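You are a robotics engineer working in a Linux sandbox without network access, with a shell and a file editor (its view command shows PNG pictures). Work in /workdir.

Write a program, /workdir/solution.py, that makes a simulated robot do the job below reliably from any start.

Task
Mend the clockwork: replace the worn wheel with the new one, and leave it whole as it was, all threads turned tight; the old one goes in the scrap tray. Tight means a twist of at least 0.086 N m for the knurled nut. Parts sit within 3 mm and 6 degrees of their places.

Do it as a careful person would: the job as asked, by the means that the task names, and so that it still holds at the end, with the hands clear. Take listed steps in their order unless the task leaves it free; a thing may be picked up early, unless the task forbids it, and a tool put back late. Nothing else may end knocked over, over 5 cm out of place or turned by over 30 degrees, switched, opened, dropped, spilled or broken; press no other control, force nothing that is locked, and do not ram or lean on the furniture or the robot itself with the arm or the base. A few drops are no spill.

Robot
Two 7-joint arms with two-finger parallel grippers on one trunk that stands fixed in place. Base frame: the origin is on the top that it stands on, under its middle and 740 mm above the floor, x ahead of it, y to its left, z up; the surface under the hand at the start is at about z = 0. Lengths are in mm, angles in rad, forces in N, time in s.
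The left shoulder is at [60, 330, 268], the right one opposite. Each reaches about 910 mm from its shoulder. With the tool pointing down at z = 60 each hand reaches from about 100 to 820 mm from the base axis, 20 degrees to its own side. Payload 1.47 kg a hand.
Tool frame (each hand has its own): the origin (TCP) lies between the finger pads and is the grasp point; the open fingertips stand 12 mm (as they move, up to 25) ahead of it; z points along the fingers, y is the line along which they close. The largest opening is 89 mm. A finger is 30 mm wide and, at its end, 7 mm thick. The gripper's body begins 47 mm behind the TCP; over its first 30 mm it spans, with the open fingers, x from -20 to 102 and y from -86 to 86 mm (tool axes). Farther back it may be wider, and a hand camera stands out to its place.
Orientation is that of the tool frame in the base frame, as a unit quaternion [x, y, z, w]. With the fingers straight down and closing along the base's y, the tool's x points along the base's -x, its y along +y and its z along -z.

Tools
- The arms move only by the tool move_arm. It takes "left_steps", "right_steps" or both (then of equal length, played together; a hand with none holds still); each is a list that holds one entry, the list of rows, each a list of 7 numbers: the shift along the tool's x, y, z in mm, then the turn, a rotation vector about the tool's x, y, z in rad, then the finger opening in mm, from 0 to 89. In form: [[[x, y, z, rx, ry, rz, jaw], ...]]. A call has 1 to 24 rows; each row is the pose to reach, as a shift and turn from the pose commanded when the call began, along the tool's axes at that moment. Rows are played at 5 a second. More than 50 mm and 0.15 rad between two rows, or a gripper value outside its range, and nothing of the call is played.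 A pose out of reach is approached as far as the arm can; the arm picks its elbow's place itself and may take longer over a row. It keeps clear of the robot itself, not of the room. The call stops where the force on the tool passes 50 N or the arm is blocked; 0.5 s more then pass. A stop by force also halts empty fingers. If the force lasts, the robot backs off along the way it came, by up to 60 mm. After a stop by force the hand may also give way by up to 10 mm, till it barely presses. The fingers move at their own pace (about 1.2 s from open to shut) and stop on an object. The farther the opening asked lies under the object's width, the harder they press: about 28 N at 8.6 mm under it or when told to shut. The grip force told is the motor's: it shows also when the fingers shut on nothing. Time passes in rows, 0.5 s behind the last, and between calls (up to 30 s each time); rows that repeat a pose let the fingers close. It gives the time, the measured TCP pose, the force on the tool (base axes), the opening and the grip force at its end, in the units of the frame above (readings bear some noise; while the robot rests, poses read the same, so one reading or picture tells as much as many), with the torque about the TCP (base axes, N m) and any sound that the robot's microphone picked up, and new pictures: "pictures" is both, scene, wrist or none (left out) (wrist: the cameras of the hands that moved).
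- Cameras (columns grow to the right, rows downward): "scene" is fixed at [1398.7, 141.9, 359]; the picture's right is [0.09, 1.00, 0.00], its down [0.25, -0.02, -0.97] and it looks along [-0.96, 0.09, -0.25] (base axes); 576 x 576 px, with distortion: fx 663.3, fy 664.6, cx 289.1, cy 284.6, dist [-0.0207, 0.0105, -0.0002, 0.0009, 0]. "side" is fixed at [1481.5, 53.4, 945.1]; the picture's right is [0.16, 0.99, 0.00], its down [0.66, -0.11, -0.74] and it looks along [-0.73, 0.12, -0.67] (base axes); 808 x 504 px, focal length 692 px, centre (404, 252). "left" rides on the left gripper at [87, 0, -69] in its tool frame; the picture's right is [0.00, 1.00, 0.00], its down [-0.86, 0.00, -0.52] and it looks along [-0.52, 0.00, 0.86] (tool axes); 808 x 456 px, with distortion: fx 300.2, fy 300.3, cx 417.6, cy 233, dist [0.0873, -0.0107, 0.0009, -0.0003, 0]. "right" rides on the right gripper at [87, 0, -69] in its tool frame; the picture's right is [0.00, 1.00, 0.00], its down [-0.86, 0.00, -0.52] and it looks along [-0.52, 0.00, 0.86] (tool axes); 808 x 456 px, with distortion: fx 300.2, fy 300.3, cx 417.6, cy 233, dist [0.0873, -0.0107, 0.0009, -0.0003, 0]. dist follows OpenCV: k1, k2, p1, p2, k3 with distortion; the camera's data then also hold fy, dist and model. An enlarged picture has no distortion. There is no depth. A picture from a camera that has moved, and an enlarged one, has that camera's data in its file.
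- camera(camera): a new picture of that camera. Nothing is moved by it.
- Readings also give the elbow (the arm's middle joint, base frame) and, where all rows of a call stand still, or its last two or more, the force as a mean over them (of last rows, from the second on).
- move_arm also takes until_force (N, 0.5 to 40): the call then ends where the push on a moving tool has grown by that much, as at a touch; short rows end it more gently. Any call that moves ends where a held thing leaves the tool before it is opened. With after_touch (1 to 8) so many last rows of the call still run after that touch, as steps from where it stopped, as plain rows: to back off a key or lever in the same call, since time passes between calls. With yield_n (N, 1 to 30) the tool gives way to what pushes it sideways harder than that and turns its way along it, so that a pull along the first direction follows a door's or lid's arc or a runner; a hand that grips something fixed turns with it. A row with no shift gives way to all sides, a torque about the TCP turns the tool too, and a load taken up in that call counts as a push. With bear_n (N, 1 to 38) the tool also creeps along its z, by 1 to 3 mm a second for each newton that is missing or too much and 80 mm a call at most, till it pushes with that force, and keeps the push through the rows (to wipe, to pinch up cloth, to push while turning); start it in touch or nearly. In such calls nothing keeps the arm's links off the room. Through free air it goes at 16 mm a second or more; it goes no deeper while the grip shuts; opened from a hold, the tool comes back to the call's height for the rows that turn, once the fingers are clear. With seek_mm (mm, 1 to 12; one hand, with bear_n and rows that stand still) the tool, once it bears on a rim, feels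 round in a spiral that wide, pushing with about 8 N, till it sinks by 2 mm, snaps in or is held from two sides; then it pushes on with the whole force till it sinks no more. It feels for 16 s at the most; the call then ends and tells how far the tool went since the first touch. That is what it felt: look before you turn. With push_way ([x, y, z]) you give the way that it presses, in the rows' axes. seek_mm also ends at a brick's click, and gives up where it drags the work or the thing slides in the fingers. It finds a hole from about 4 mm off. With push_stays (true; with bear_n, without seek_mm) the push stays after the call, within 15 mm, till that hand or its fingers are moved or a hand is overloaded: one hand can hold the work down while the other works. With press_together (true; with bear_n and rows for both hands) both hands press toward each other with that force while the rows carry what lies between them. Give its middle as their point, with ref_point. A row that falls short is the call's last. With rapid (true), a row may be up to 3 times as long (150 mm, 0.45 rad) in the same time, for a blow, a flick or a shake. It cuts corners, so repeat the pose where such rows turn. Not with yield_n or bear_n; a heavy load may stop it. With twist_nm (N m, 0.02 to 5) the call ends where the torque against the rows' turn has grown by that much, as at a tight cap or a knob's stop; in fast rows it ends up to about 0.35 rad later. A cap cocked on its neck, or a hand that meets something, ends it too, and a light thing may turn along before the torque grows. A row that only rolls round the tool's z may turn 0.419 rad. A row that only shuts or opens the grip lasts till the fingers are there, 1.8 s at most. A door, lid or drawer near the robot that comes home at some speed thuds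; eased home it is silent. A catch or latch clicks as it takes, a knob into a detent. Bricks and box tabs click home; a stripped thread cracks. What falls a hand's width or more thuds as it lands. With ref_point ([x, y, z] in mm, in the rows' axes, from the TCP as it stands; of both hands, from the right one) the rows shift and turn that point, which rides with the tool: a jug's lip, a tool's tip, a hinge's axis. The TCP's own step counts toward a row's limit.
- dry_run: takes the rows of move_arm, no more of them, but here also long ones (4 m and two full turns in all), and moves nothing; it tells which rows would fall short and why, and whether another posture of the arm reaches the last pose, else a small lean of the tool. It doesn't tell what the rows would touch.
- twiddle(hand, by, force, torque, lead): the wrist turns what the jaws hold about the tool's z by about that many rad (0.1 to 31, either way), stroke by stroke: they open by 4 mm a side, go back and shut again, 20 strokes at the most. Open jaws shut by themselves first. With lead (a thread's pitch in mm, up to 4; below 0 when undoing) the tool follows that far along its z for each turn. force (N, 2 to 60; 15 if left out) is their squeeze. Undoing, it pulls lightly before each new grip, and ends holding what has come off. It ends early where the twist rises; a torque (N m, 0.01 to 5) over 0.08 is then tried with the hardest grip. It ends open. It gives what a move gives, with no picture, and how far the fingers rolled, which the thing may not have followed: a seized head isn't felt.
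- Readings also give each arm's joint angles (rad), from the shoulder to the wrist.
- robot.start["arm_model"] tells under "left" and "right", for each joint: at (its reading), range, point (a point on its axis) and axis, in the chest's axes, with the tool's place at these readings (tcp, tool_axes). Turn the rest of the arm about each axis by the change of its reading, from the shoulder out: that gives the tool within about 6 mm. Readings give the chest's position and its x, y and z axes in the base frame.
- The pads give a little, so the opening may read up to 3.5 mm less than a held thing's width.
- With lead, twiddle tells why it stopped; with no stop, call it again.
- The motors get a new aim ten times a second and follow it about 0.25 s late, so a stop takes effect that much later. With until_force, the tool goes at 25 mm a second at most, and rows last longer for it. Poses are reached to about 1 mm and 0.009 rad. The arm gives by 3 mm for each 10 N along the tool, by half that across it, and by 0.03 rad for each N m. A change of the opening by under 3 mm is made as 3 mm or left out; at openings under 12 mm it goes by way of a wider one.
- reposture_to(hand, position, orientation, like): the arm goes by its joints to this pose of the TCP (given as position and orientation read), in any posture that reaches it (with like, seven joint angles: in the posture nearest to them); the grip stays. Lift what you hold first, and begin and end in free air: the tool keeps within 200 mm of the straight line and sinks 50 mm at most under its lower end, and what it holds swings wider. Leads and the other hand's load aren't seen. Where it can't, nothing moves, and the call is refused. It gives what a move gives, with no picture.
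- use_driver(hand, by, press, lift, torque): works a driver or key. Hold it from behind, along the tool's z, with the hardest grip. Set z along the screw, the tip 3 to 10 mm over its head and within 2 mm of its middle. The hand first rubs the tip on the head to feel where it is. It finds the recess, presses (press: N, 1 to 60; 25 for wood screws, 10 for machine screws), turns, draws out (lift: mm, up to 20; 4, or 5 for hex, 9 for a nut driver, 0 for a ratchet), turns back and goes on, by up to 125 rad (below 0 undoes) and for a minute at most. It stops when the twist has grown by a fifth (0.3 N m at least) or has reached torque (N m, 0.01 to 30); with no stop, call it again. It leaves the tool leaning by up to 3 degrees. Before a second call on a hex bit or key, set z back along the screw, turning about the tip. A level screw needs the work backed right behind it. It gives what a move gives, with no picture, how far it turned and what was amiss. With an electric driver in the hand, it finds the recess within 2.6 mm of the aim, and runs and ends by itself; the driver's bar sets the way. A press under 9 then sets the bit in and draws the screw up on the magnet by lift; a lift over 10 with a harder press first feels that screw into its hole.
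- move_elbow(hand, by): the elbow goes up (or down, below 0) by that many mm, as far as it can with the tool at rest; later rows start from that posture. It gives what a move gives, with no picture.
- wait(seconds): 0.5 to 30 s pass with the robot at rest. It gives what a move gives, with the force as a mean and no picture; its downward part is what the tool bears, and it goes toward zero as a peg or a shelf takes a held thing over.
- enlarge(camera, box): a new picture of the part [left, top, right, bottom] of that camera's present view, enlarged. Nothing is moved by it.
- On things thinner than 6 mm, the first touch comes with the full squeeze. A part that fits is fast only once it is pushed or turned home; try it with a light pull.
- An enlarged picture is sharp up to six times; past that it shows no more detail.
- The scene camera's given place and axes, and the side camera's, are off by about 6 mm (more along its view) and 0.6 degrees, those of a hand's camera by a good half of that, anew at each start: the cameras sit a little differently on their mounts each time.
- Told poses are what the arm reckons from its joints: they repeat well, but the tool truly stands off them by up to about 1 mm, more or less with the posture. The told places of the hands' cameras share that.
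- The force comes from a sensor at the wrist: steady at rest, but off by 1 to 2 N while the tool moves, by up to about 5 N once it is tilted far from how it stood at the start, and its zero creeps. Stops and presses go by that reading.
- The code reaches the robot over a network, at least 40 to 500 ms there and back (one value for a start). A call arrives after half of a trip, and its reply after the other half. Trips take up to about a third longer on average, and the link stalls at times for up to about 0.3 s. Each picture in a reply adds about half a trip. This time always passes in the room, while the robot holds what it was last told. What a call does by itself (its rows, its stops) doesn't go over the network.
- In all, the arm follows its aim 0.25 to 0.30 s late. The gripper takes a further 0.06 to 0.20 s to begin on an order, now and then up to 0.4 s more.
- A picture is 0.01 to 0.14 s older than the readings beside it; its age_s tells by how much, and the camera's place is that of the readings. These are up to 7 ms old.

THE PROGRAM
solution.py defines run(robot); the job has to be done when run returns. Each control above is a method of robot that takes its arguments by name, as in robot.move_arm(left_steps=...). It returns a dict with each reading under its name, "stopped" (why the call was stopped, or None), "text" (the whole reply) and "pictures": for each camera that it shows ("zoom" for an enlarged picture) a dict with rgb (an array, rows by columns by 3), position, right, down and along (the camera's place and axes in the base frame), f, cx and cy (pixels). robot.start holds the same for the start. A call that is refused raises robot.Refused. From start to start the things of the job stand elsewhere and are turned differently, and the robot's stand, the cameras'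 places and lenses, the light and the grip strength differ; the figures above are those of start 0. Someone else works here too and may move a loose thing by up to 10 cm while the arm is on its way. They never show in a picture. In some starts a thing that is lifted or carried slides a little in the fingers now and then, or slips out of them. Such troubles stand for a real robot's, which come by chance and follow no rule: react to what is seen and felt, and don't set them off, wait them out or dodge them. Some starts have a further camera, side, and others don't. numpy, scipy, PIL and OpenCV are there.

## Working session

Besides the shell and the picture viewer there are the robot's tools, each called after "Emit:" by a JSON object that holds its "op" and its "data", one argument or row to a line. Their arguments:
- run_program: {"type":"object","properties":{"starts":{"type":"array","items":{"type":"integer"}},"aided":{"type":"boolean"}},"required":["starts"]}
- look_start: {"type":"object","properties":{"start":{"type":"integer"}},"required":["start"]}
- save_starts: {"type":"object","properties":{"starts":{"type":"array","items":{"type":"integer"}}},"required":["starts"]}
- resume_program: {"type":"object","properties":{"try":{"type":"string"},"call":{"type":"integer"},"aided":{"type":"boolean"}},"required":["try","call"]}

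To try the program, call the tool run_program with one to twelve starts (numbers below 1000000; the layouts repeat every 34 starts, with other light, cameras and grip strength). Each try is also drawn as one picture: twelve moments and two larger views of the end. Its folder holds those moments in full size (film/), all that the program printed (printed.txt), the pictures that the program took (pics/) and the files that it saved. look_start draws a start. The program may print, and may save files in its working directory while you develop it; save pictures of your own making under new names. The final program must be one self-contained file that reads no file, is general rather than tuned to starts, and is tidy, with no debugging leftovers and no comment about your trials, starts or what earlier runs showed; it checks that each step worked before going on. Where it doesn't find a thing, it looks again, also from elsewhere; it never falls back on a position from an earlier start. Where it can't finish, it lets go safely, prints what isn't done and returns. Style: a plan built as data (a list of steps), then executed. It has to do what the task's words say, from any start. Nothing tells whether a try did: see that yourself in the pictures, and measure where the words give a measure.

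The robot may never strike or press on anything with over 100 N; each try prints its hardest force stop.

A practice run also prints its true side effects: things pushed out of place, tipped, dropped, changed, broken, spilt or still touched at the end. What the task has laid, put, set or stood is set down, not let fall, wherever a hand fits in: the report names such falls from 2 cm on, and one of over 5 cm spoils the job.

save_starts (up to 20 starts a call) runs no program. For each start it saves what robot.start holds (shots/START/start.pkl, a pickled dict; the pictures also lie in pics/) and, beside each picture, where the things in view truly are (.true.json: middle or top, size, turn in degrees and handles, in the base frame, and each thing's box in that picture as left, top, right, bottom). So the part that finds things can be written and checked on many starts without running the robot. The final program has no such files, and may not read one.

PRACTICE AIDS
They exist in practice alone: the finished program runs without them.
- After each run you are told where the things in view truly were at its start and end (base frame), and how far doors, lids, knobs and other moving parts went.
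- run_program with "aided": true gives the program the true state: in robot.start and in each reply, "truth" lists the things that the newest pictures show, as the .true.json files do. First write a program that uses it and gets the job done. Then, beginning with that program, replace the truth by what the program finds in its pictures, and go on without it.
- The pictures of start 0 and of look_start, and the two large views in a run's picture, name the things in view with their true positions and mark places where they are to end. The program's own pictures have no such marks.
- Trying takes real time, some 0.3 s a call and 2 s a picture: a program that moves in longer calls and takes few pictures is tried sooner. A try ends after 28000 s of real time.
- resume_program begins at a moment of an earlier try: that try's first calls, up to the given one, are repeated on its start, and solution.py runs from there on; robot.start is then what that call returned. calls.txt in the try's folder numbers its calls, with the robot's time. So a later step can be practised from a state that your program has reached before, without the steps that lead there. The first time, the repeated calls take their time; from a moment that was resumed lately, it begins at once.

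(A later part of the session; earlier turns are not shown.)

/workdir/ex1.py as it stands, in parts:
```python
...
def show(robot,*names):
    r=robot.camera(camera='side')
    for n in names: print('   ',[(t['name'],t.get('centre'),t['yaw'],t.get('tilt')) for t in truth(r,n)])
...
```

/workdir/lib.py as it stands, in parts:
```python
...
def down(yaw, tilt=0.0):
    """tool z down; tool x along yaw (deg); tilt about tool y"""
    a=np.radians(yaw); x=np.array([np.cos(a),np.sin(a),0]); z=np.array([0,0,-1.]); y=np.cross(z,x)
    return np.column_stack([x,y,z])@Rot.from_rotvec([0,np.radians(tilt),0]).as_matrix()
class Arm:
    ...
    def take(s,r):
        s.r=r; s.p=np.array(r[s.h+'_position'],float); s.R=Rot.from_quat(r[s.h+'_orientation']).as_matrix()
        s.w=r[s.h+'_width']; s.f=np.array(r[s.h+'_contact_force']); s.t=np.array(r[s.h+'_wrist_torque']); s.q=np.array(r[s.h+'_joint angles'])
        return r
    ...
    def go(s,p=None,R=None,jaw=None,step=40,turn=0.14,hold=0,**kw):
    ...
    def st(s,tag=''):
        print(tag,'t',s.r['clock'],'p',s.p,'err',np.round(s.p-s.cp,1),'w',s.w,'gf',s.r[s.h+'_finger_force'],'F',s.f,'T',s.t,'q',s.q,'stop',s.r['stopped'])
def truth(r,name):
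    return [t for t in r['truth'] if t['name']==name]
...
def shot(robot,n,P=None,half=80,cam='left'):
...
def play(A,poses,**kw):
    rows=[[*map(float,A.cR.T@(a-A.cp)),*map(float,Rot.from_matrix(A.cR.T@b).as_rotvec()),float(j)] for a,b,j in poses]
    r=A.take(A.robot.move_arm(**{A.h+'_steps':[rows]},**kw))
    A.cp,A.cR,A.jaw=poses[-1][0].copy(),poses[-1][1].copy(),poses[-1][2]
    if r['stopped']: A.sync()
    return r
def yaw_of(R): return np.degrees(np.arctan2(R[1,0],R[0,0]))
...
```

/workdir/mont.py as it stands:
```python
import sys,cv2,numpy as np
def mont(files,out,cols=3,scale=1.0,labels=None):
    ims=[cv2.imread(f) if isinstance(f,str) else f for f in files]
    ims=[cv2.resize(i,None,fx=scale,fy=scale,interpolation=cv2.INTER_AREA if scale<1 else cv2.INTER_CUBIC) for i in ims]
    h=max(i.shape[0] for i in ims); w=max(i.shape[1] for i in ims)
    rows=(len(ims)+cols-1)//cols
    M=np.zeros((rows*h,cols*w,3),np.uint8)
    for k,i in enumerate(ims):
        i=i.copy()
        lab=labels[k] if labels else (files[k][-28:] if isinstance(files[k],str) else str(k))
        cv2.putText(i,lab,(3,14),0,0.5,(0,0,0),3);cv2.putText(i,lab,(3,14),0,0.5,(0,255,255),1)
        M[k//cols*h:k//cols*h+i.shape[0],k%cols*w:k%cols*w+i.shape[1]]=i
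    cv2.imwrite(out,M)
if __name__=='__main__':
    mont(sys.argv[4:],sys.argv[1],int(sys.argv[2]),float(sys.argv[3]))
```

Emit:
{"op": "resume_program", "data": {
  "try": "007_start4",
  "call": 100,
  "aided": true
}}

```text
start 4: the program ran to its end; ended at 418 s after 114 calls; force stops 0; side effects: clock train is still touched; picture: runs/009_start4/film.png
truly, at the start (base frame, mm): barrel wheel middle [502.0, 212.0, 50.0], turned 45.0 degrees; six spoke wheel middle [527.0, 238.0, 53.0], turned 45.0 degrees; escape wheel middle [572.0, 282.0, 60.0], turned 45.0 degrees; new wheel middle [489.0, 24.0, 33.0], turned -156.0 degrees; movement bridge middle [534.0, 244.0, 85.0], turned 45.0 degrees; knurled nut middle [469.0, 179.0, 98.0], turned 45.0 degrees; knurled nut middle [599.0, 309.0, 98.0], turned 45.0 degrees; worn wheel middle [551.0, 261.0, 57.0], turned 45.0 degrees; scrap tray top [732.0, 258.0, 16.0], turned 45.0 degrees; clock leaflet middle [393.0, 441.0, 133.0], turned 38.0 degrees; clockwork middle [534.0, 244.0, 55.0], turned 45.0 degrees; green project board middle [576.0, 202.0, 16.0], turned 45.0 degrees
truly, at the end (base frame, mm): barrel wheel middle [503.0, 212.0, 50.0], turned 45.0 degrees; six spoke wheel middle [528.0, 238.0, 53.0], turned 45.0 degrees; escape wheel middle [613.0, 166.0, 36.0], turned 45.0 degrees; new wheel middle [552.0, 261.0, 111.0], turned -156.0 degrees; movement bridge middle [364.0, -38.0, 12.0], turned 45.0 degrees; knurled nut middle [550.0, 132.0, 20.0], turned 113.0 degrees; knurled nut middle [592.0, 89.0, 20.0], turned -97.0 degrees; worn wheel middle [712.0, 253.0, 37.0], turned 45.0 degrees; scrap tray top [733.0, 258.0, 16.0], turned 45.0 degrees; clockwork middle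 [535.0, 244.0, 55.0], turned 45.0 degrees; green project board middle [577.0, 202.0, 16.0], turned 45.0 degrees; scrap tray middle [733.0, 258.0, 23.0], turned 45.0 degrees; clock leaflet middle [393.0, 441.0, 133.0], turned 38.0 degrees; small globe bulb middle [457.0, 158.0, -286.0], turned 45.0 degrees
  0.2] w 12.8 gf 16.1 F [-0.3 -0.2 -1. ] T [ 0.03 -0.03 -0.01] q [ 0.21  0.24 -0.12  1.99  0.04  0.91  0.85] stop None
up t 369.6 p [572.3 282.  153.5] err [-0.2 -0.5  0. ] w 12.8 gf 16.1 F [-0.2  0.1 -1. ] T [-0.01 -0.04  0.  ] q [ 0.21  0.23 -0.12  1.98  0.04  0.93  0.85] stop None
    [('escape wheel', [573.0, 282.0, 116.0], 45.0, 0)]
    [('worn wheel', [552.0, 261.0, 57.0], 45.0, 0)]
set t 376.2 p [612.5 166.1  74.4] err [0. 0. 0.] w 12.8 gf 15.9 F [-0.2  0.   0.1] T [ 0.01 -0.08  0.  ] q [ 0.33  0.53 -0.05  1.77  0.04  0.84  1.05] stop stopped in row 7 (left hand): the force on the tool changed by as much as was asked; the commanded pose now lies on the row's line, as far along as the tool got
    [('escape wheel', [613.0, 166.0, 36.0], 45.0, 0)]
worn grip t 383.6 p [550.9 260.8  91.6] err [-0.4 -0.5  0.1] w 12.8 gf 16.3 F [-0.4  0.  -0.2] T [-0.01 -0.05 -0.01] q [ 0.24  0.27 -0.1   2.12  0.04  0.75  0.9 ] stop None
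up t 385.7 p [550.6 260.5 102.5] err [-0.7 -0.8  0. ] w 12.8 gf 15.5 F [-0.2 -0.1 -1. ] T [ 0.02 -0.05  0.  ] q [ 0.24  0.25 -0.1   2.11  0.04  0.78  0.9 ] stop None
up t 387.2 p [550.6 260.7 113.5] err [-0.7 -0.6  0. ] w 12.8 gf 15.9 F [ 0.  -0.4 -1.1] T [ 0.04 -0.04 -0.01] q [ 0.24  0.23 -0.1   2.1   0.03  0.81  0.9 ] stop None
up t 388.6 p [550.4 260.8 124.7] err [-0.9 -0.5  0.2] w 12.8 gf 16.1 F [-0.4  0.  -1.3] T [ 0.   -0.06  0.  ] q [ 0.24  0.21 -0.1   2.09  0.03  0.84  0.91] stop None
up t 390.1 p [550.5 260.8 135.6] err [-0.8 -0.5  0.1] w 12.8 gf 16.6 F [-0.7  0.  -1. ] T [ 0.  -0.1  0. ] q [ 0.24  0.2  -0.1   2.08  0.03  0.87  0.91] stop None
up t 391.6 p [550.5 260.6 147.1] err [-0.8 -0.7  0.6] w 12.8 gf 16.1 F [-0.3  0.  -1.1] T [ 0.   -0.04 -0.01] q [ 0.24  0.18 -0.1   2.07  0.02  0.9   0.91] stop None
    [('six spoke wheel', [528.0, 238.0, 53.0], 45.0, 0)]
    [('worn wheel', [552.0, 261.0, 112.0], 45.0, 1)]
set t 398.6 p [711.1 252.   71.5] err [0. 0. 0.] w 12.8 gf 16.0 F [-0.2 -0.1  0.3] T [ 0.03 -0.06  0.  ] q [ 0.18  0.81 -0.09  1.33  0.07  1.01  0.87] stop stopped in row 7 (left hand): the force on the tool changed by as much as was asked; the commanded pose now lies on the row's line, as far along as the tool got
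    [('worn wheel', [712.0, 253.0, 37.0], 45.0, 0)]
    [('scrap tray', None, 45.0, None), ('scrap tray', [733.0, 258.0, 23.0], 45.0, 0)]
new grip t 411.6 p [488.8  23.9  68.1] err [-0.7 -0.1  0.6] w 12.8 gf 15.5 F [-0.5 -0.2  0.1] T [ 0.04 -0.06  0.01] q [ 0.46  0.41  0.17  2.   -0.1   0.74  1.47] stop None
```

```bash
cd /workdir/runs/009_start4; head -34 printed.txt | sed 's/ q \[[^]]*\]//' | cut -c1-200; python3 ../../mont.py ../../v/a.png 2 0.9 s_b0.png s_top.png s_top1.png s_top2.png s_e0.png s_e1.png s_w2.png s_top3.png s_n2.png s_n3.png
```

```text
set t 228.7 p [548.6 130.9  41.5] err [0. 0. 0.] w 23.1 gf 17.7 F [ 0.  -0.2  0.1] T [ 0.03 -0.03  0.  ] stop stopped in row 4 (left hand): the force on the tool changed by as much as was asked; the c
    [('knurled nut', [550.0, 131.0, 20.0], 113.0, 0), ('knurled nut', [599.0, 309.0, 98.0], 45.0, 0)]
turned t 240.0 p [598.8 308.5 118.8] err [-0.6 -0.9 -0.6] w 23.5 gf 17.5 F [-2.8 -0.7  0. ] T [-0.03  0.03 -0.01] stop None
turned t 245.9 p [598.4 308.  119.9] err [-1.  -1.4  0.1] w 23.5 gf 17.0 F [-2.5 -1.1  0.7] T [-0.04  0.05 -0.01] stop None
turned t 251.6 p [598.4 308.  120.2] err [-1.  -1.4  0.1] w 23.5 gf 15.5 F [-3.1 -1.3  0.9] T [-0.08  0.04 -0.01] stop None
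turned t 257.3 p [598.7 308.2 120.4] err [-0.7 -1.2 -0.1] w 23.5 gf 17.6 F [-2.9 -0.7  0. ] T [ 0.04 -0.07 -0.01] stop None
turned t 263.0 p [598.9 308.5 121.5] err [-0.5 -0.9  0.6] w 23.5 gf 18.3 F [-2.5 -0.4  0.7] T [ 0.03  0.   -0.02] stop None
turned t 269.0 p [598.8 308.5 121.5] err [-0.6 -0.9  0.2] w 23.5 gf 16.2 F [-3.2 -0.7  1. ] T [-0.01  0.02  0.  ] stop None
turned t 274.9 p [598.5 308.1 121.9] err [-0.9 -1.3  0.3] w 23.5 gf 18.0 F [-2.9 -1.2  0.9] T [ 0.01  0.04 -0.01] stop None
turned t 280.9 p [598.3 307.7 122.2] err [-1.1 -1.7  0.2] w 23.5 gf 17.7 F [-2.4 -1.5 -0.1] T [-0.01  0.02 -0.01] stop None
turned t 286.7 p [598.7 308.1 123.1] err [-0.7 -1.3  0.7] w 23.5 gf 17.9 F [-2.6 -1.6  1.1] T [ 0.01  0.05 -0.01] stop None
turned t 292.6 p [599.  308.3 122.9] err [-0.4 -1.1  0.1] w 23.5 gf 15.9 F [-2.8 -0.2  0.6] T [-0.03  0.   -0.01] stop None
pull t 293.9 p [599.  308.3 122.9] err [0. 0. 0.] w 23.5 gf 15.6 F [-1.1 -0.3 -0.1] T [-0.01 -0.01  0.01] stop stopped in row 3 (left hand): the force on the tool changed by as much as was asked; the 
turned t 299.8 p [598.3 307.4 122.9] err [-1.1 -2.  -0.3] w 23.1 gf 18.1 F [-4.  -3.   1.8] T [-0.02  0.1  -0.02] stop None
pull t 301.2 p [598.3 307.4 122.9] err [0. 0. 0.] w 23.1 gf 17.4 F [-0.4 -0.7 -0.2] T [ 0.04 -0.04  0.01] stop stopped in row 3 (left hand): the force on the tool changed by as much as was asked; the 
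turned t 307.1 p [598.7 308.1 123.4] err [-0.7 -1.3 -0.1] w 23.5 gf 16.5 F [-3.5 -1.8  1.2] T [ 0.04  0.08 -0.01] stop None
pull t 308.4 p [598.7 308.1 123.4] err [0. 0. 0.] w 23.5 gf 16.7 F [-1.  -2.3 -0.1] T [ 0.05 -0.04  0.01] stop stopped in row 3 (left hand): the force on the tool changed by as much as was asked; the 
turned t 314.5 p [598.  307.4 123.7] err [-1.4 -2.  -0.2] w 23.5 gf 18.0 F [-4.5 -3.8  2.1] T [0.   0.01 0.01] stop None
pull t 315.8 p [597.8 307.5 123.7] err [0. 0. 0.] w 23.5 gf 18.1 F [-0.5 -0.7  0. ] T [ 0.04 -0.05  0.01] stop stopped in row 3 (left hand): the force on the tool changed by as much as was asked; the 
turned t 322.1 p [599.2 308.5 124.2] err [-0.2 -0.9 -0.1] w 23.1 gf 17.6 F [-2.8 -1.7  0.5] T [-0.01  0.03  0.01] stop None
pull t 324.0 p [599.8 309.3 129.7] err [ 0.4 -0.1 -0.6] w 23.1 gf 17.6 F [-0.1 -0.1 -0.9] T [ 0.02 -0.02  0.  ] stop None
set t 329.8 p [591.   88.3  41.4] err [0. 0. 0.] w 23.1 gf 18.1 F [-0.1 -0.2 -0.1] T [ 0.04 -0.02  0.  ] stop stopped in row 4 (left hand): the force on the tool changed by as much as was asked; the c
    [('knurled nut', [550.0, 132.0, 20.0], 113.0, 0), ('knurled nut', [592.0, 89.0, 20.0], -97.0, 0)]
bridge grip t 337.8 p [534.3 244.8 108. ] err [0.  0.5 0. ] w 20.0 gf 16.7 F [-0.1 -0.5 -0.2] T [ 0.2  -0.15  0.06] stop None
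bridge up t 340.6 p [533.6 244.9 135.1] err [-0.7  0.6  0.1] w 20.0 gf 16.0 F [-0.2 -0.3 -2.2] T [ 0.06 -0.03 -0.01] stop None
set t 347.3 p [364.1 -37.5  33.7] err [0. 0. 0.] w 20.0 gf 15.7 F [-0.2 -0.3 -2.1] T [ 0.04 -0.02  0.  ] stop stopped in row 3 (left hand): the force on the tool changed by as much as was asked; the c
    [('movement bridge', [364.0, -38.0, 12.0], 45.0, 3)]
esc grip t 361.6 p [572.8 282.   98.5] err [ 0.3 -0.5  0. ] w 12.8 gf 16.2 F [-0.3  0.1 -0.1] T [-0.01 -0.05  0.  ] stop None
up t 363.6 p [572.6 282.1 109.5] err [ 0.1 -0.4  0. ] w 12.8 gf 16.1 F [-0.2 -0.1 -1.2] T [ 0.02 -0.03 -0.01] stop None
up t 365.1 p [572.6 282.  121.4] err [ 0.1 -0.5  0.9] w 12.8 gf 16.1 F [-0.3  0.  -1. ] T [ 0.   -0.04 -0.01] stop None
up t 366.6 p [572.8 282.  131.9] err [ 0.3 -0.5  0.4] w 12.8 gf 15.9 F [-0.5 -0.1 -0.9] T [ 0.02 -0.07  0.  ] stop None
up t 368.1 p [572.6 282.3 142.7] err [ 0.1 -0.2  0.2] w 12.8 gf 16.1 F [-0.3 -0.2 -1. ] T [ 0.03 -0.03 -0.01] stop None
up t 369.6 p [572.3 282.  153.5] err [-0.2 -0.5  0. ] w 12.8 gf 16.1 F [-0.2  0.1 -1. ] T [-0.01 -0.04  0.  ] stop None
    [('escape wheel', [573.0, 282.0, 116.0], 45.0, 0)]
```

View /workdir/v/a.png

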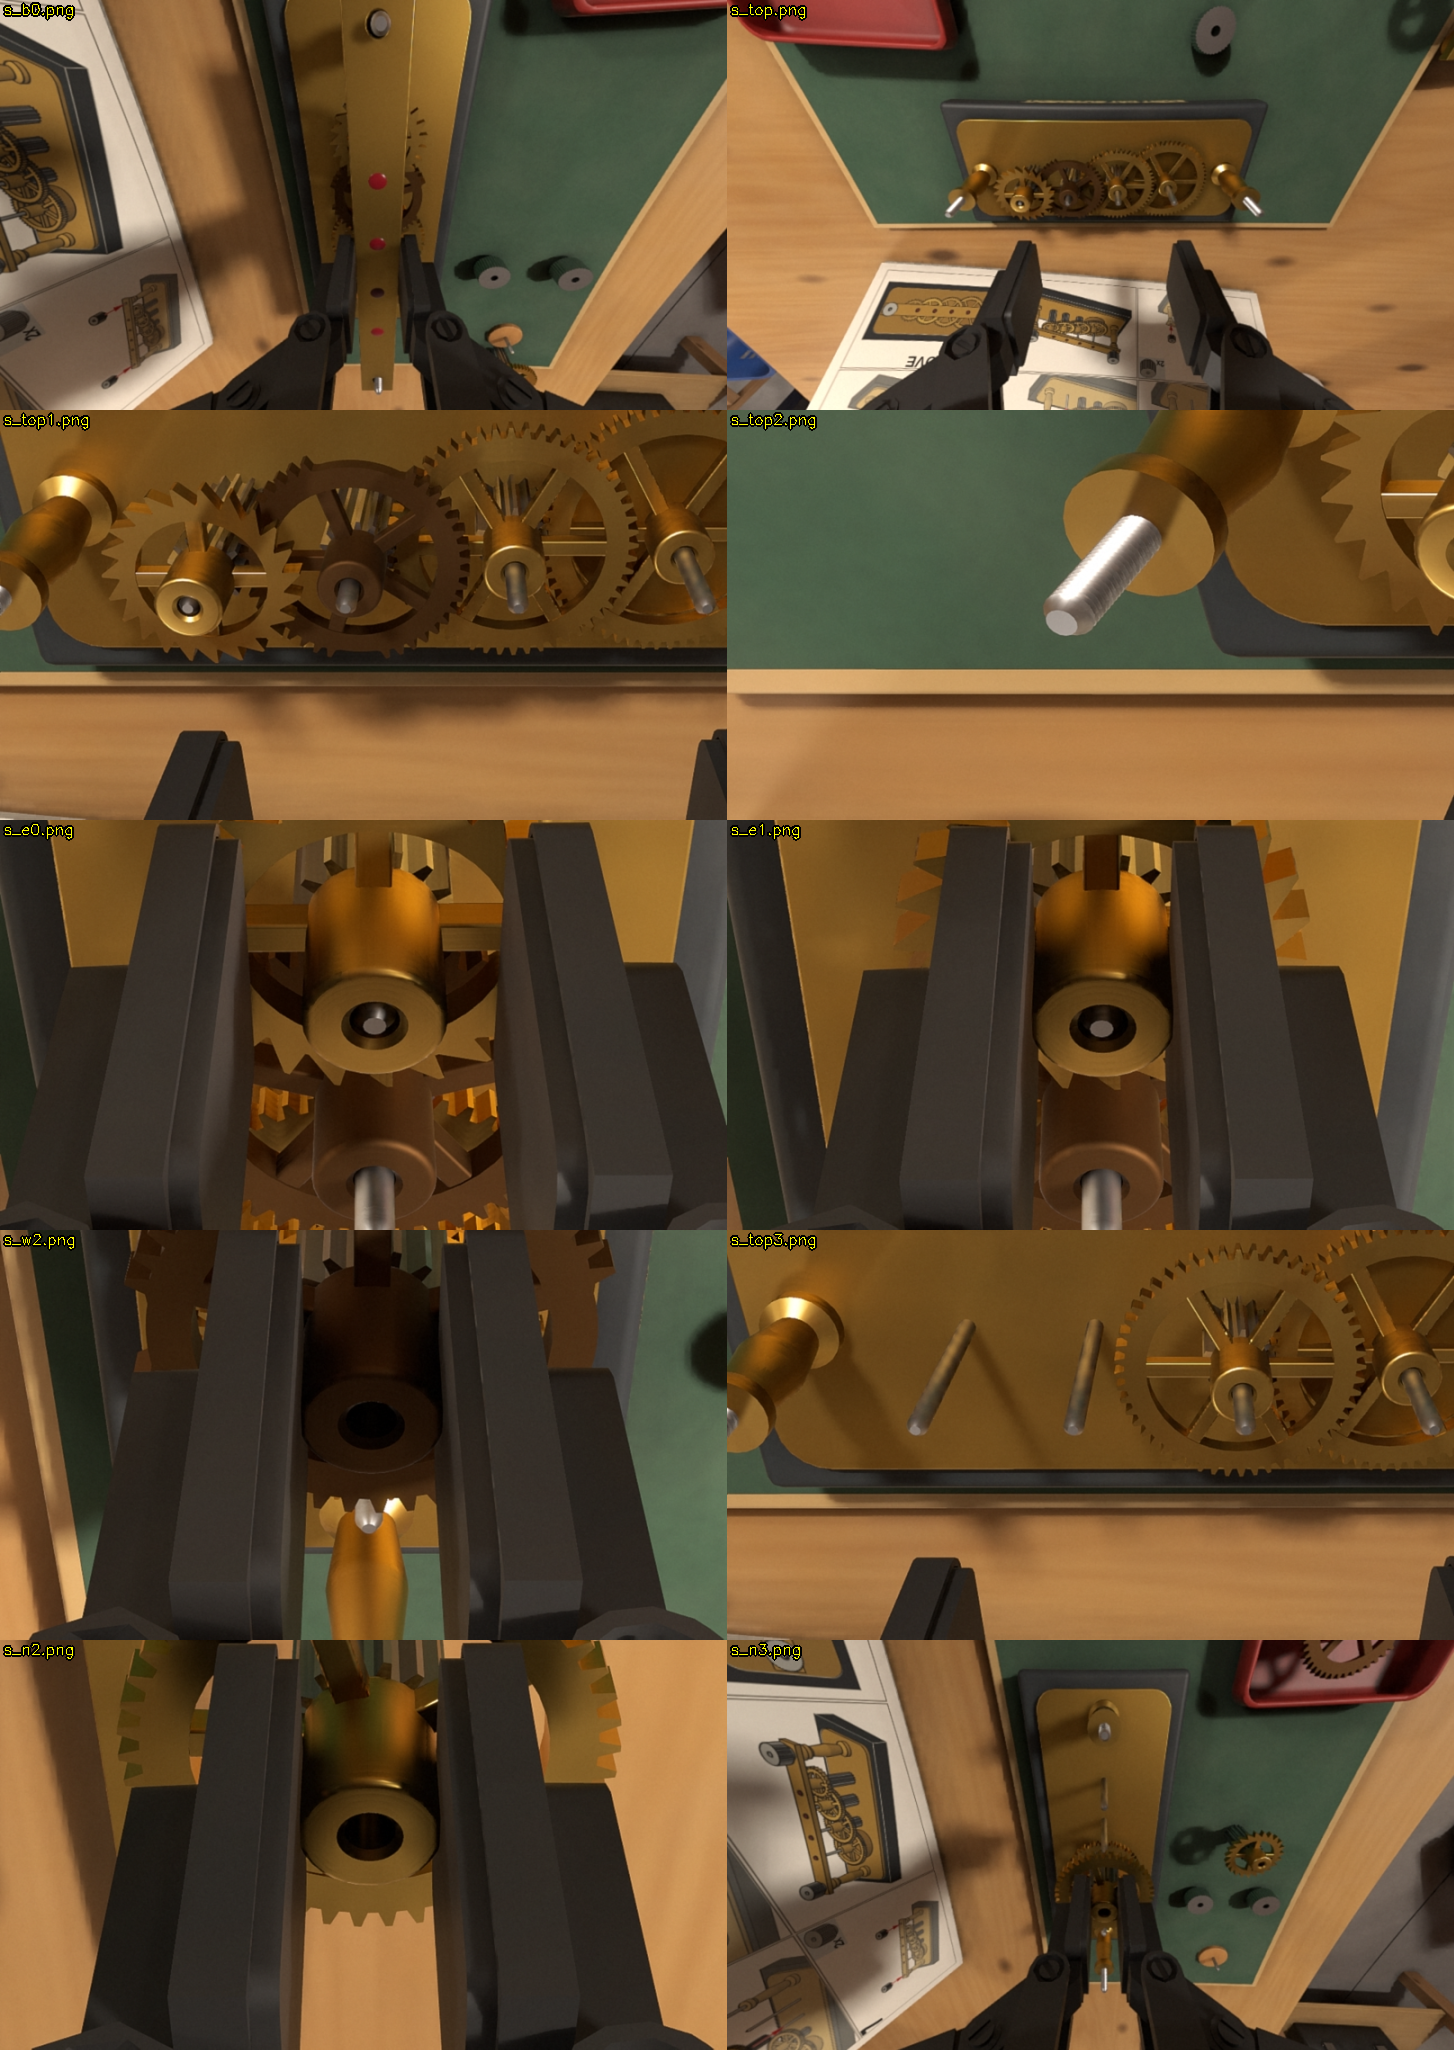

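```bash
cd /workdir; tail -1 runs/009_start4/calls.txt; python3 - <<'E'
s=open('ex1.py').read()
open('head.py','w').write(s[:s.index('def run')])
E
cat > ex2.py <<'E'
def run(robot):
    np.set_printoptions(precision=2,suppress=True,linewidth=200)
    A=Arm(robot); A.jaw=7
    n=np.array([551.,261.,0])
    A.go(n+144*Z,down(45))
    for d in [(0,0),(1,0),(-1,0),(0,1),(0,-1),(2,0),(-2,0),(0,2),(0,-2),(3,0),(-3,0),(0,3),(0,-3)]:
        m=n+d[0]*u+d[1]*v
        A.go(m+144*Z,hold=1); p0=A.p.copy()
        r=A.go(m+130*Z,step=1.5,until_force=4)
        print(d,'start',(p0-n)@u,(p0-n)@v,'end',np.round([(A.p-n)@u,(A.p-n)@v,A.p[2]],1),A.f,'STOP' if r['stopped'] else 'in'); show(robot,'new wheel')
        A.go(A.cp*[1,1,0]+144*Z,step=4)
    A.go(n+144*Z,hold=1)
    for z in (130,118,106,95,88):
        r=A.go(n+z*Z,step=2,until_force=4); A.st('in')
    show(robot,'new wheel','six spoke wheel')
E
cat lib.py head.py ex2.py > solution.py
```

```text
214 417.7 s enlarge
```

Emit:
{"op": "resume_program", "data": {
  "try": "009_start4",
  "call": 214,
  "aided": true
}}

```text
start 4: the program ran to its end; ended at 494 s after 60 calls; force stops 0; side effects: clock train is still touched; picture: runs/010_start4/film.png
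truly, at the start (base frame, mm): barrel wheel middle [502.0, 212.0, 50.0], turned 45.0 degrees; six spoke wheel middle [527.0, 238.0, 53.0], turned 45.0 degrees; escape wheel middle [572.0, 282.0, 60.0], turned 45.0 degrees; new wheel middle [489.0, 24.0, 33.0], turned -156.0 degrees; movement bridge middle [534.0, 244.0, 85.0], turned 45.0 degrees; knurled nut middle [469.0, 179.0, 98.0], turned 45.0 degrees; knurled nut middle [599.0, 309.0, 98.0], turned 45.0 degrees; worn wheel middle [551.0, 261.0, 57.0], turned 45.0 degrees; scrap tray top [732.0, 258.0, 16.0], turned 45.0 degrees; clock leaflet middle [393.0, 441.0, 133.0], turned 38.0 degrees; clockwork middle [534.0, 244.0, 55.0], turned 45.0 degrees; green project board middle [576.0, 202.0, 16.0], turned 45.0 degrees
truly, at the end (base frame, mm): barrel wheel middle [503.0, 212.0, 50.0], turned 45.0 degrees; six spoke wheel middle [528.0, 238.0, 53.0], turned 45.0 degrees; escape wheel middle [613.0, 166.0, 36.0], turned 45.0 degrees; new wheel middle [552.0, 262.0, 57.0], turned -157.0 degrees; movement bridge middle [364.0, -38.0, 12.0], turned 45.0 degrees; knurled nut middle [550.0, 132.0, 20.0], turned 113.0 degrees; knurled nut middle [592.0, 89.0, 20.0], turned -97.0 degrees; worn wheel middle [712.0, 253.0, 37.0], turned 45.0 degrees; scrap tray top [733.0, 258.0, 16.0], turned 45.0 degrees; clockwork middle [535.0, 244.0, 55.0], turned 45.0 degrees; green project board middle [577.0, 202.0, 16.0], turned 45.0 degrees; scrap tray middle [733.0, 258.0, 23.0], turned 45.0 degrees; clock leaflet middle [393.0, 441.0, 133.0], turned 38.0 degrees; small globe bulb middle [457.0, 158.0, -286.0], turned 45.0 degrees; amber lamp shade middle [371.0, 248.0, -279.0], turned 45.0 degrees
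0016 end [  1.1   0.6 139.9] [-0.6 -0.1  0.1] STOP
    [('new wheel', [552.0, 263.0, 105.0], -157.0, 0)]
(0, -1) start -0.8485200000000321 -0.5656799999999678 end [ -0.5  -0.5 130.1] [-0.4 -0.3 -1. ] in
    [('new wheel', [552.0, 261.0, 95.0], -157.0, 0)]
(2, 0) start 1.4142 0.7071 end [  1.7   0.3 139.8] [-0.7 -0.1  0.1] STOP
    [('new wheel', [553.0, 263.0, 105.0], -157.0, 1)]
(-2, 0) start -2.1920100000000162 0.2121300000000483 end [ -2.5  -0.2 139.5] [-0.3  0.  -1.1] STOP
    [('new wheel', [551.0, 260.0, 104.0], -157.0, 2)]
(0, 2) start -0.42426000000001607 2.404139999999984 end [  0.4   1.8 140.1] [-0.1  0.  -0.4] STOP
    [('new wheel', [551.0, 264.0, 105.0], -157.0, 1)]
(0, -2) start -0.7071 -1.4142 end [ -0.1  -1.3 129.6] [-0.6  0.  -0.9] in
    [('new wheel', [552.0, 261.0, 95.0], -157.0, 1)]
(3, 0) start 2.050590000000024 0.49496999999999197 end [  2.6  -0.2 139.5] [-0.2  0.  -0.5] STOP
    [('new wheel', [553.0, 264.0, 104.0], -157.0, 2)]
(-3, 0) start -3.5355 0.7070999999999998 end [ -3.    0.1 139.4] [-0.7 -0.2 -0.1] STOP
    [('new wheel', [549.0, 260.0, 105.0], -157.0, 1)]
(0, 3) start 0.2121299999999679 3.3233700000000317 end [  0.    2.8 139.5] [-0.7 -0.3  0. ] STOP
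    [('new wheel', [550.0, 264.0, 104.0], -157.0, 1)]
(0, -3) start -0.14142000000003216 -2.1212999999999997 end [  0.1  -1.6 130.2] [-1.6  0.8 -0.7] in
    [('new wheel', [552.0, 261.0, 95.0], -157.0, 2)]
in t 486.1 p [550.7 261.1 129.7] err [-0.3  0.1 -0.3] w 12.8 gf 16.2 F [ 0.5 -0.9 -1.2] T [ 0.   -0.09  0.  ] q [ 0.14  0.2  -0.    2.09 -0.01  0.85  0.93] stop None
in t 488.0 p [550.9 261.  118. ] err [-0.1  0.   0. ] w 12.8 gf 15.9 F [ 0.4 -2.6 -0.6] T [-0.07 -0.07  0.  ] q [ 0.14  0.22 -0.    2.1  -0.01  0.82  0.93] stop None
in t 489.9 p [551.1 260.7 107.3] err [ 0.1 -0.3  1.3] w 12.8 gf 15.6 F [-0.9 -2.8  1.5] T [-0.04 -0.03 -0.01] q [ 0.14  0.24 -0.    2.11 -0.01  0.79  0.93] stop None
in t 491.8 p [550.7 260.7  95.7] err [-0.3 -0.3  0.7] w 12.8 gf 15.8 F [ 0.  -3.1 -0.3] T [-0.01 -0.01  0.  ] q [ 0.14  0.27 -0.    2.12 -0.01  0.76  0.93] stop None
in t 493.4 p [550.8 260.7  91.4] err [0. 0. 0.] w 12.8 gf 15.8 F [-0.3 -1.4  0.4] T [-0.02  0.01  0.  ] q [ 0.14  0.27 -0.    2.12 -0.01  0.75  0.93] stop stopped in row 4 (left hand): the force on the tool changed by as much as was asked; the commanded pose now lies on the row's line, as far along as the tool got
    [('new wheel', [552.0, 262.0, 57.0], -157.0, 0)]
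    [('six spoke wheel', [528.0, 238.0, 53.0], 45.0, 0)]
```

```bash
cd /workdir; head -9 runs/010_start4/printed.txt; tail -1 runs/010_start4/calls.txt
```

```text
(0, 0) start 0.35355 0.21212999999996782 end [  0.4  -0.3 129.8] [-0.7 -0.2 -0.9] in
    [('new wheel', [552.0, 262.0, 95.0], -156.0, 2)]
(1, 0) start 1.6970400000000239 0.141419999999992 end [  1.3  -0.3 129.7] [-0.5 -0.4 -1. ] in
    [('new wheel', [552.0, 262.0, 95.0], -156.0, 3)]
(-1, 0) start -0.35355 0.49497000000003216 end [ -0.9   0.2 130.5] [-0.1 -0.4 -0.9] in
    [('new wheel', [551.0, 261.0, 95.0], -156.0, 0)]
(0, 1) start 0.6363899999999838 1.484910000000016 end [  1.1   0.6 139.9] [-0.6 -0.1  0.1] STOP
    [('new wheel', [552.0, 263.0, 105.0], -157.0, 0)]
(0, -1) start -0.8485200000000321 -0.5656799999999678 end [ -0.5  -0.5 130.1] [-0.4 -0.3 -1. ] in
274 493.6 s camera
```

```bash
cd /workdir; cat > ex2.py <<'E'
def run(robot):
    np.set_printoptions(precision=2,suppress=True,linewidth=200)
    A=Arm(robot); A.jaw=7
    A.go(jaw=24); A.go(A.cp*[1,1,0]+160*Z,down(45)); show(robot,'new wheel')
    A.go([612.5,166.1,160]); A.go([612.5,166.1,74.5],hold=1); A.go(jaw=4); A.st('grip'); A.go([612.5,166.1,165]); 
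    A.go([572.6,282,165]); A.go([572.6,282,151],hold=1); A.go([572.6,282,95],step=3,until_force=4); A.st('esc'); show(robot,'escape wheel','new wheel')
    if A.p[2]>101: return
    A.go(jaw=24); A.go(A.cp*[1,1,0]+160*Z)
    A.go([364.1,-37.5,160],jaw=34); A.go([364.1,-37.5,33.7],hold=1); A.go(jaw=10); A.st('bridge'); A.go([364.1,-37.5,150]); shot(robot,'b1'); show(robot,'movement bridge')
    A.go([534.3,244.8,150]); A.go([534.3,244.8,132],hold=1); A.go([534.3,244.8,104],step=2,until_force=5); A.st('bridge on');  show(robot,'movement bridge'); shot(robot,'b2')
    if A.p[2]>111: return
    A.go(jaw=34); A.go(A.cp*[1,1,0]+160*Z); show(robot,'movement bridge')
    A.go([548.6,130.9,160]); A.go([548.6,130.9,41],hold=1); A.go(jaw=20); A.go([548.6,130.9,160]); 
    n=np.array([468.6,178.9,0]); A.go(n+160*Z); A.go(n+130*Z,hold=1); A.go(n+118*Z,step=1,until_force=3); A.st('nut on'); show(robot,'knurled nut')
    z=A.p[2]-0.6; Y=np.linspace(45,-125,9)
    for s in range(16):
        r=play(A,[(n+(z-0.378*k/8)*Z,down(y),20) for k,y in enumerate(Y)],twist_nm=0.1); A.st('turn %d yaw %.0f'%(s,yaw_of(A.R))); show(robot,'knurled nut'); z-=0.378
        if r['stopped']: print(r['text']); break
        play(A,[(n+z*Z,down(Y[-1]),33)]+[(n+z*Z,down(y),33) for y in Y[::-1][1:]]+[(n+z*Z,down(45),20)])
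E
cat lib.py head.py ex2.py > solution.py
```

```text
(no output)
```

Emit:
{"op": "resume_program", "data": {
  "try": "010_start4",
  "call": 274,
  "aided": true
}}

```text
start 4: the program ran to its end; ended at 632 s after 73 calls; force stops 0; side effects: clock nut is still touched; picture: runs/011_start4/film.png
truly, at the start (base frame, mm): barrel wheel middle [502.0, 212.0, 50.0], turned 45.0 degrees; six spoke wheel middle [527.0, 238.0, 53.0], turned 45.0 degrees; escape wheel middle [572.0, 282.0, 60.0], turned 45.0 degrees; new wheel middle [489.0, 24.0, 33.0], turned -156.0 degrees; movement bridge middle [534.0, 244.0, 85.0], turned 45.0 degrees; knurled nut middle [469.0, 179.0, 98.0], turned 45.0 degrees; knurled nut middle [599.0, 309.0, 98.0], turned 45.0 degrees; worn wheel middle [551.0, 261.0, 57.0], turned 45.0 degrees; scrap tray top [732.0, 258.0, 16.0], turned 45.0 degrees; clock leaflet middle [393.0, 441.0, 133.0], turned 38.0 degrees; clockwork middle [534.0, 244.0, 55.0], turned 45.0 degrees; green project board middle [576.0, 202.0, 16.0], turned 45.0 degrees
truly, at the end (base frame, mm): barrel wheel middle [503.0, 213.0, 50.0], turned 45.0 degrees; six spoke wheel middle [528.0, 238.0, 53.0], turned 45.0 degrees; escape wheel middle [572.0, 283.0, 60.0], turned 45.0 degrees; new wheel middle [552.0, 262.0, 57.0], turned -157.0 degrees; movement bridge middle [534.0, 244.0, 85.0], turned 45.0 degrees; knurled nut middle [469.0, 179.0, 98.0], turned 109.0 degrees; knurled nut middle [592.0, 89.0, 20.0], turned -97.0 degrees; worn wheel middle [712.0, 253.0, 37.0], turned 45.0 degrees; scrap tray top [732.0, 258.0, 16.0], turned 45.0 degrees; clockwork middle [535.0, 244.0, 55.0], turned 45.0 degrees; green project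 board middle [577.0, 202.0, 16.0], turned 45.0 degrees; clock leaflet middle [393.0, 441.0, 133.0], turned 38.0 degrees; scrap tray middle [732.0, 258.0, 23.0], turned 45.0 degrees; small globe bulb middle [457.0, 158.0, -286.0], turned 45.0 degrees; amber lamp shade middle [371.0, 248.0, -279.0], turned 45.0 degrees; bulb holder middle [403.0, 78.0, -300.0], turned 45.0 degrees
 nut', [469.0, 179.0, 100.0], -167.0, 0), ('knurled nut', [592.0, 89.0, 20.0], -97.0, 0)]
turn 8 yaw -125 t 602.6 p [468.5 178.9 119.4] err [-0.1  0.  -0.1] w 23.5 gf 15.6 F [ 0.4 -0.8  0.1] T [ 0.03  0.04 -0.02] q [ 0.14  0.05  0.21  2.33 -0.01  0.77 -1.82] stop None
    [('knurled nut', [469.0, 179.0, 99.0], 23.0, 0), ('knurled nut', [592.0, 89.0, 20.0], -97.0, 0)]
turn 9 yaw -125 t 609.8 p [468.6 179.  118.7] err [ 0.   0.1 -0.4] w 23.1 gf 16.2 F [ 0.4  0.3 -0.4] T [ 0.02  0.07 -0.02] q [ 0.14  0.05  0.22  2.33 -0.02  0.77 -1.81] stop None
    [('knurled nut', [469.0, 179.0, 99.0], -147.0, 0), ('knurled nut', [592.0, 89.0, 20.0], -97.0, 0)]
turn 10 yaw -125 t 617.1 p [468.5 179.2 119. ] err [-0.1  0.3  0.3] w 23.5 gf 16.1 F [ 0.1  0.4 -0.4] T [0.01 0.03 0.  ] q [ 0.13  0.04  0.22  2.33 -0.01  0.77 -1.81] stop None
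    [('knurled nut', [469.0, 179.0, 99.0], 43.0, 0), ('knurled nut', [592.0, 89.0, 20.0], -97.0, 0)]
turn 11 yaw -125 t 624.3 p [468.4 179.  118.3] err [-0.2  0.1 -0.1] w 23.5 gf 17.9 F [ 0.1  0.4 -0.5] T [-0.03  0.02  0.01] q [ 0.13  0.05  0.23  2.33 -0.02  0.77 -1.81] stop None
    [('knurled nut', [469.0, 179.0, 98.0], -127.0, 0), ('knurled nut', [592.0, 89.0, 20.0], -97.0, 0)]
turn 12 yaw -82 t 631.4 p [468.6 178.9 117.7] err [0. 0. 0.] w 23.5 gf 15.6 F [ 0.2 -0.1 -0.4] T [-0.02  0.04 -0.07] q [ 0.15  0.05  0.21  2.33 -0.02  0.77 -1.06] stop stopped in row 9 (left hand): the torque grew by the amount asked; the commanded pose is now the measured one
    [('knurled nut', [469.0, 179.0, 98.0], 109.0, 0), ('knurled nut', [592.0, 89.0, 20.0], -97.0, 0)]
clock: 631.4
left_position: [468.6, 178.9, 117.7]
left_orientation: [0.754, -0.657, -0.001, -0.001]
left_contact_force: [0.2, -0.1, -0.4]
left_wrist_torque: [-0.02, 0.04, -0.07]
left_width: 23.5
left_finger_force: 15.6
left_joint angles: [0.15, 0.051, 0.206, 2.327, -0.019, 0.766, -1.065]
left_elbow: [124.1, 309.1, 557.9]
right_position: [399.7, -330.1, 360.2]
right_orientation: [0.0, 1.0, -0.001, 0.001]
right_contact_force: [-0.1, 0.3, 0.4]
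right_wrist_torque: [-0.04, -0.01, 0.0]
right_width: 88.9
right_finger_force: 0.1
right_joint angles: [0.284, -0.476, -0.211, 2.103, -0.098, 1.504, -3.04]
right_elbow: [-22.0, -364.9, 552.0]
left joints allow a turn about the tool's z of: [1.92, -4.014]
chest position: [0.1, 0.1, 268.0]
chest axes: [[1.0, 0.0, 0.0], [0.0, 1.0, 0.0], [0.0, 0.0, 1.0]]
stopped in row 9 (left hand): the torque grew by the amount asked; the commanded pose is now the measured one
```

```bash
cd /workdir; cat > pr.sh <<'E'
#!/bin/bash
d=$(ls -d runs/* | tail -1); [ -n "$1" ] && d=$(ls -d runs/$1* | tail -1)
sed 's/ q \[[^]]*\]//; s/; the commanded.*//; s/(left hand)//' $d/printed.txt | cut -c1-${2:-220}; tail -1 $d/calls.txt
E
chmod +x pr.sh; ./pr.sh
```

```text
    [('new wheel', [552.0, 262.0, 57.0], -157.0, 0)]
grip t 500.9 p [612.4 166.5  74.9] err [-0.1  0.4  0.4] w 12.8 gf 20.6 F [-0.3 -0.1 -0.3] T [ 0.03 -0.01  0.  ] stop None
esc t 509.5 p [572.8 282.3  98.8] err [0. 0. 0.] w 12.8 gf 20.3 F [-0.3 -0.5  0. ] T [ 0.07 -0.04  0.  ] stop stopped in row 19 : the force on the tool changed by as much as was asked
    [('escape wheel', [573.0, 282.0, 60.0], 45.0, 0)]
    [('new wheel', [552.0, 262.0, 57.0], -157.0, 0)]
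bridge t 518.3 p [363.3 -36.7  34.5] err [-0.8  0.8  0.8] w 20.0 gf 24.5 F [ 0.2  0.  -0.3] T [0.03 0.   0.  ] stop None
    [('movement bridge', [364.0, -39.0, 128.0], 45.0, 4)]
bridge on t 527.7 p [534.  244.5 107.4] err [0. 0. 0.] w 20.0 gf 24.3 F [ 1.8 -0.1 -1.8] T [-0.06  0.06 -0.07] stop stopped in row 14 : the force on the tool changed by as much as was asked
    [('movement bridge', [534.0, 244.0, 85.0], 45.0, 1)]
    [('movement bridge', [534.0, 244.0, 85.0], 45.0, 0)]
nut on t 541.4 p [468.7 178.8 123.5] err [0. 0. 0.] w 23.1 gf 17.7 F [ 0.  -0.2 -0.3] T [0.02 0.   0.  ] stop stopped in row 8 : the force on the tool changed by as much as was asked
    [('knurled nut', [470.0, 179.0, 103.0], 113.0, 0), ('knurled nut', [592.0, 89.0, 20.0], -97.0, 0)]
turn 0 yaw -125 t 544.2 p [468.9 179.  123.1] err [0.3 0.1 0.6] w 23.1 gf 17.4 F [ 3.   0.2 -1.5] T [0.01 0.01 0.  ] stop None
    [('knurled nut', [470.0, 179.0, 102.0], -56.0, 0), ('knurled nut', [592.0, 89.0, 20.0], -97.0, 0)]
turn 1 yaw -125 t 551.0 p [468.8 179.3 122.5] err [0.2 0.4 0.4] w 23.5 gf 17.8 F [ 3.  -0.8 -0.5] T [ 0.   -0.04  0.  ] stop None
    [('knurled nut', [470.0, 179.0, 102.0], 133.0, 0), ('knurled nut', [592.0, 89.0, 20.0], -97.0, 0)]
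turn 2 yaw -125 t 558.6 p [468.9 179.2 122.1] err [0.3 0.3 0.3] w 23.5 gf 15.4 F [ 0.4  0.3 -0.4] T [ 0.    0.01 -0.02] stop None
    [('knurled nut', [470.0, 179.0, 102.0], -37.0, 0), ('knurled nut', [592.0, 89.0, 20.0], -97.0, 0)]
turn 3 yaw -125 t 566.0 p [469.1 179.1 121.3] err [ 0.5  0.2 -0.1] w 23.1 gf 17.4 F [ 0.1 -0.1 -0.3] T [0.04 0.02 0.  ] stop None
    [('knurled nut', [470.0, 179.0, 101.0], 153.0, 0), ('knurled nut', [592.0, 89.0, 20.0], -97.0, 0)]
turn 4 yaw -125 t 573.8 p [468.9 179.4 121.6] err [0.3 0.5 0.6] w 23.5 gf 16.0 F [2.7 0.2 1. ] T [ 0.01  0.03 -0.02] stop None
    [('knurled nut', [470.0, 179.0, 101.0], -16.0, 0), ('knurled nut', [592.0, 89.0, 20.0], -97.0, 0)]
turn 5 yaw -125 t 581.2 p [469.1 179.5 120.6] err [ 0.5  0.6 -0. ] w 23.5 gf 16.0 F [ 3.  -0.7 -0.5] T [0.02 0.03 0.  ] stop None
    [('knurled nut', [470.0, 179.0, 101.0], 173.0, 0), ('knurled nut', [592.0, 89.0, 20.0], -97.0, 0)]
turn 6 yaw -125 t 588.4 p [468.8 179.3 120.1] err [ 0.2  0.4 -0.2] w 23.1 gf 17.4 F [ 0.4  0.  -0.2] T [ 0.    0.04 -0.02] stop None
    [('knurled nut', [470.0, 179.0, 100.0], 3.0, 0), ('knurled nut', [592.0, 89.0, 20.0], -97.0, 0)]
turn 7 yaw -125 t 595.3 p [468.7 179.  120.1] err [0.1 0.1 0.2] w 23.5 gf 17.4 F [ 0.  -0.2  0. ] T [0.05 0.01 0.01] stop None
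    [('knurled nut', [469.0, 179.0, 100.0], -167.0, 0), ('knurled nut', [592.0, 89.0, 20.0], -97.0, 0)]
turn 8 yaw -125 t 602.6 p [468.5 178.9 119.4] err [-0.1  0.  -0.1] w 23.5 gf 15.6 F [ 0.4 -0.8  0.1] T [ 0.03  0.04 -0.02] stop None
    [('knurled nut', [469.0, 179.0, 99.0], 23.0, 0), ('knurled nut', [592.0, 89.0, 20.0], -97.0, 0)]
turn 9 yaw -125 t 609.8 p [468.6 179.  118.7] err [ 0.   0.1 -0.4] w 23.1 gf 16.2 F [ 0.4  0.3 -0.4] T [ 0.02  0.07 -0.02] stop None
    [('knurled nut', [469.0, 179.0, 99.0], -147.0, 0), ('knurled nut', [592.0, 89.0, 20.0], -97.0, 0)]
turn 10 yaw -125 t 617.1 p [468.5 179.2 119. ] err [-0.1  0.3  0.3] w 23.5 gf 16.1 F [ 0.1  0.4 -0.4] T [0.01 0.03 0.  ] stop None
    [('knurled nut', [469.0, 179.0, 99.0], 43.0, 0), ('knurled nut', [592.0, 89.0, 20.0], -97.0, 0)]
turn 11 yaw -125 t 624.3 p [468.4 179.  118.3] err [-0.2  0.1 -0.1] w 23.5 gf 17.9 F [ 0.1  0.4 -0.5] T [-0.03  0.02  0.01] stop None
    [('knurled nut', [469.0, 179.0, 98.0], -127.0, 0), ('knurled nut', [592.0, 89.0, 20.0], -97.0, 0)]
turn 12 yaw -82 t 631.4 p [468.6 178.9 117.7] err [0. 0. 0.] w 23.5 gf 15.6 F [ 0.2 -0.1 -0.4] T [-0.02  0.04 -0.07] stop stopped in row 9 : the torque grew by the amount asked
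    [('knurled nut', [469.0, 179.0, 98.0], 109.0, 0), ('knurled nut', [592.0, 89.0, 20.0], -97.0, 0)]
clock: 631.4
left_position: [468.6, 178.9, 117.7]
left_orientation: [0.754, -0.657, -0.001, -0.001]
left_contact_force: [0.2, -0.1, -0.4]
left_wrist_torque: [-0.02, 0.04, -0.07]
left_width: 23.5
left_finger_force: 15.6
left_joint angles: [0.15, 0.051, 0.206, 2.327, -0.019, 0.766, -1.065]
left_elbow: [124.1, 309.1, 557.9]
right_position: [399.7, -330.1, 360.2]
right_orientation: [0.0, 1.0, -0.001, 0.001]
right_contact_force: [-0.1, 0.3, 0.4]
right_wrist_torque: [-0.04, -0.01, 0.0]
right_width: 88.9
right_finger_force: 0.1
right_joint angles: [0.284, -0.476, -0.211, 2.103, -0.098, 1.504, -3.04]
right_elbow: [-22.0, -364.9, 552.0]
left joints allow a turn about the tool's z of: [1.92, -4.014]
chest position: [0.1, 0.1, 268.0]
chest axes: [[1.0, 0.0, 0.0], [0.0, 1.0, 0.0], [0.0, 0.0, 1.0]]
stopped in row 9 : the torque grew by the amount asked
347 631.5 s camera
```

```bash
cd /workdir; cat > ex2.py <<'E'
def run(robot):
    np.set_printoptions(precision=3,suppress=True,linewidth=200)
    A=Arm(robot); A.jaw=20
    n=A.p.copy(); y=yaw_of(A.R)
    ts=[]
    for k in range(6):
        A.take(robot.wait(seconds=0.5)); ts.append(A.t[2])
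    print(ts, A.r['text'][:300])
    A.go(jaw=33); A.go(n,down(45),turn=.4); 
    print([A.take(robot.wait(seconds=0.5))['left_wrist_torque'][2] for k in range(6)])
    A.go(jaw=20)
    y=45
    for k in range(14):
        y-=2 if k<6 else 5
        r=A.go(n,down(y),hold=2); t=truth(robot.camera(camera='side'),'knurled nut')[0]
        print(y,round(yaw_of(A.R),1),A.t,A.r['left_finger_force'],t['yaw'],t['centre'],[l for l in r['text'].split('\n') if 'sound' in l or 'hear' in l or 'crack' in l])
    A.go(jaw=0)
    for k in range(12):
        y-=8
        r=A.go(n,down(y),hold=2); t=truth(robot.camera(camera='side'),'knurled nut')[0]
        print(y,round(yaw_of(A.R),1),A.t,A.r['left_finger_force'],t['yaw'],t['centre'],[l for l in r['text'].split('\n') if 'sound' in l or 'hear' in l or 'crack' in l])
    print(r['text'], r.keys())
    A.go(jaw=40); A.go(A.cp+60*Z)
E
cat lib.py head.py ex2.py > solution.py
```

```text
(no output)
```

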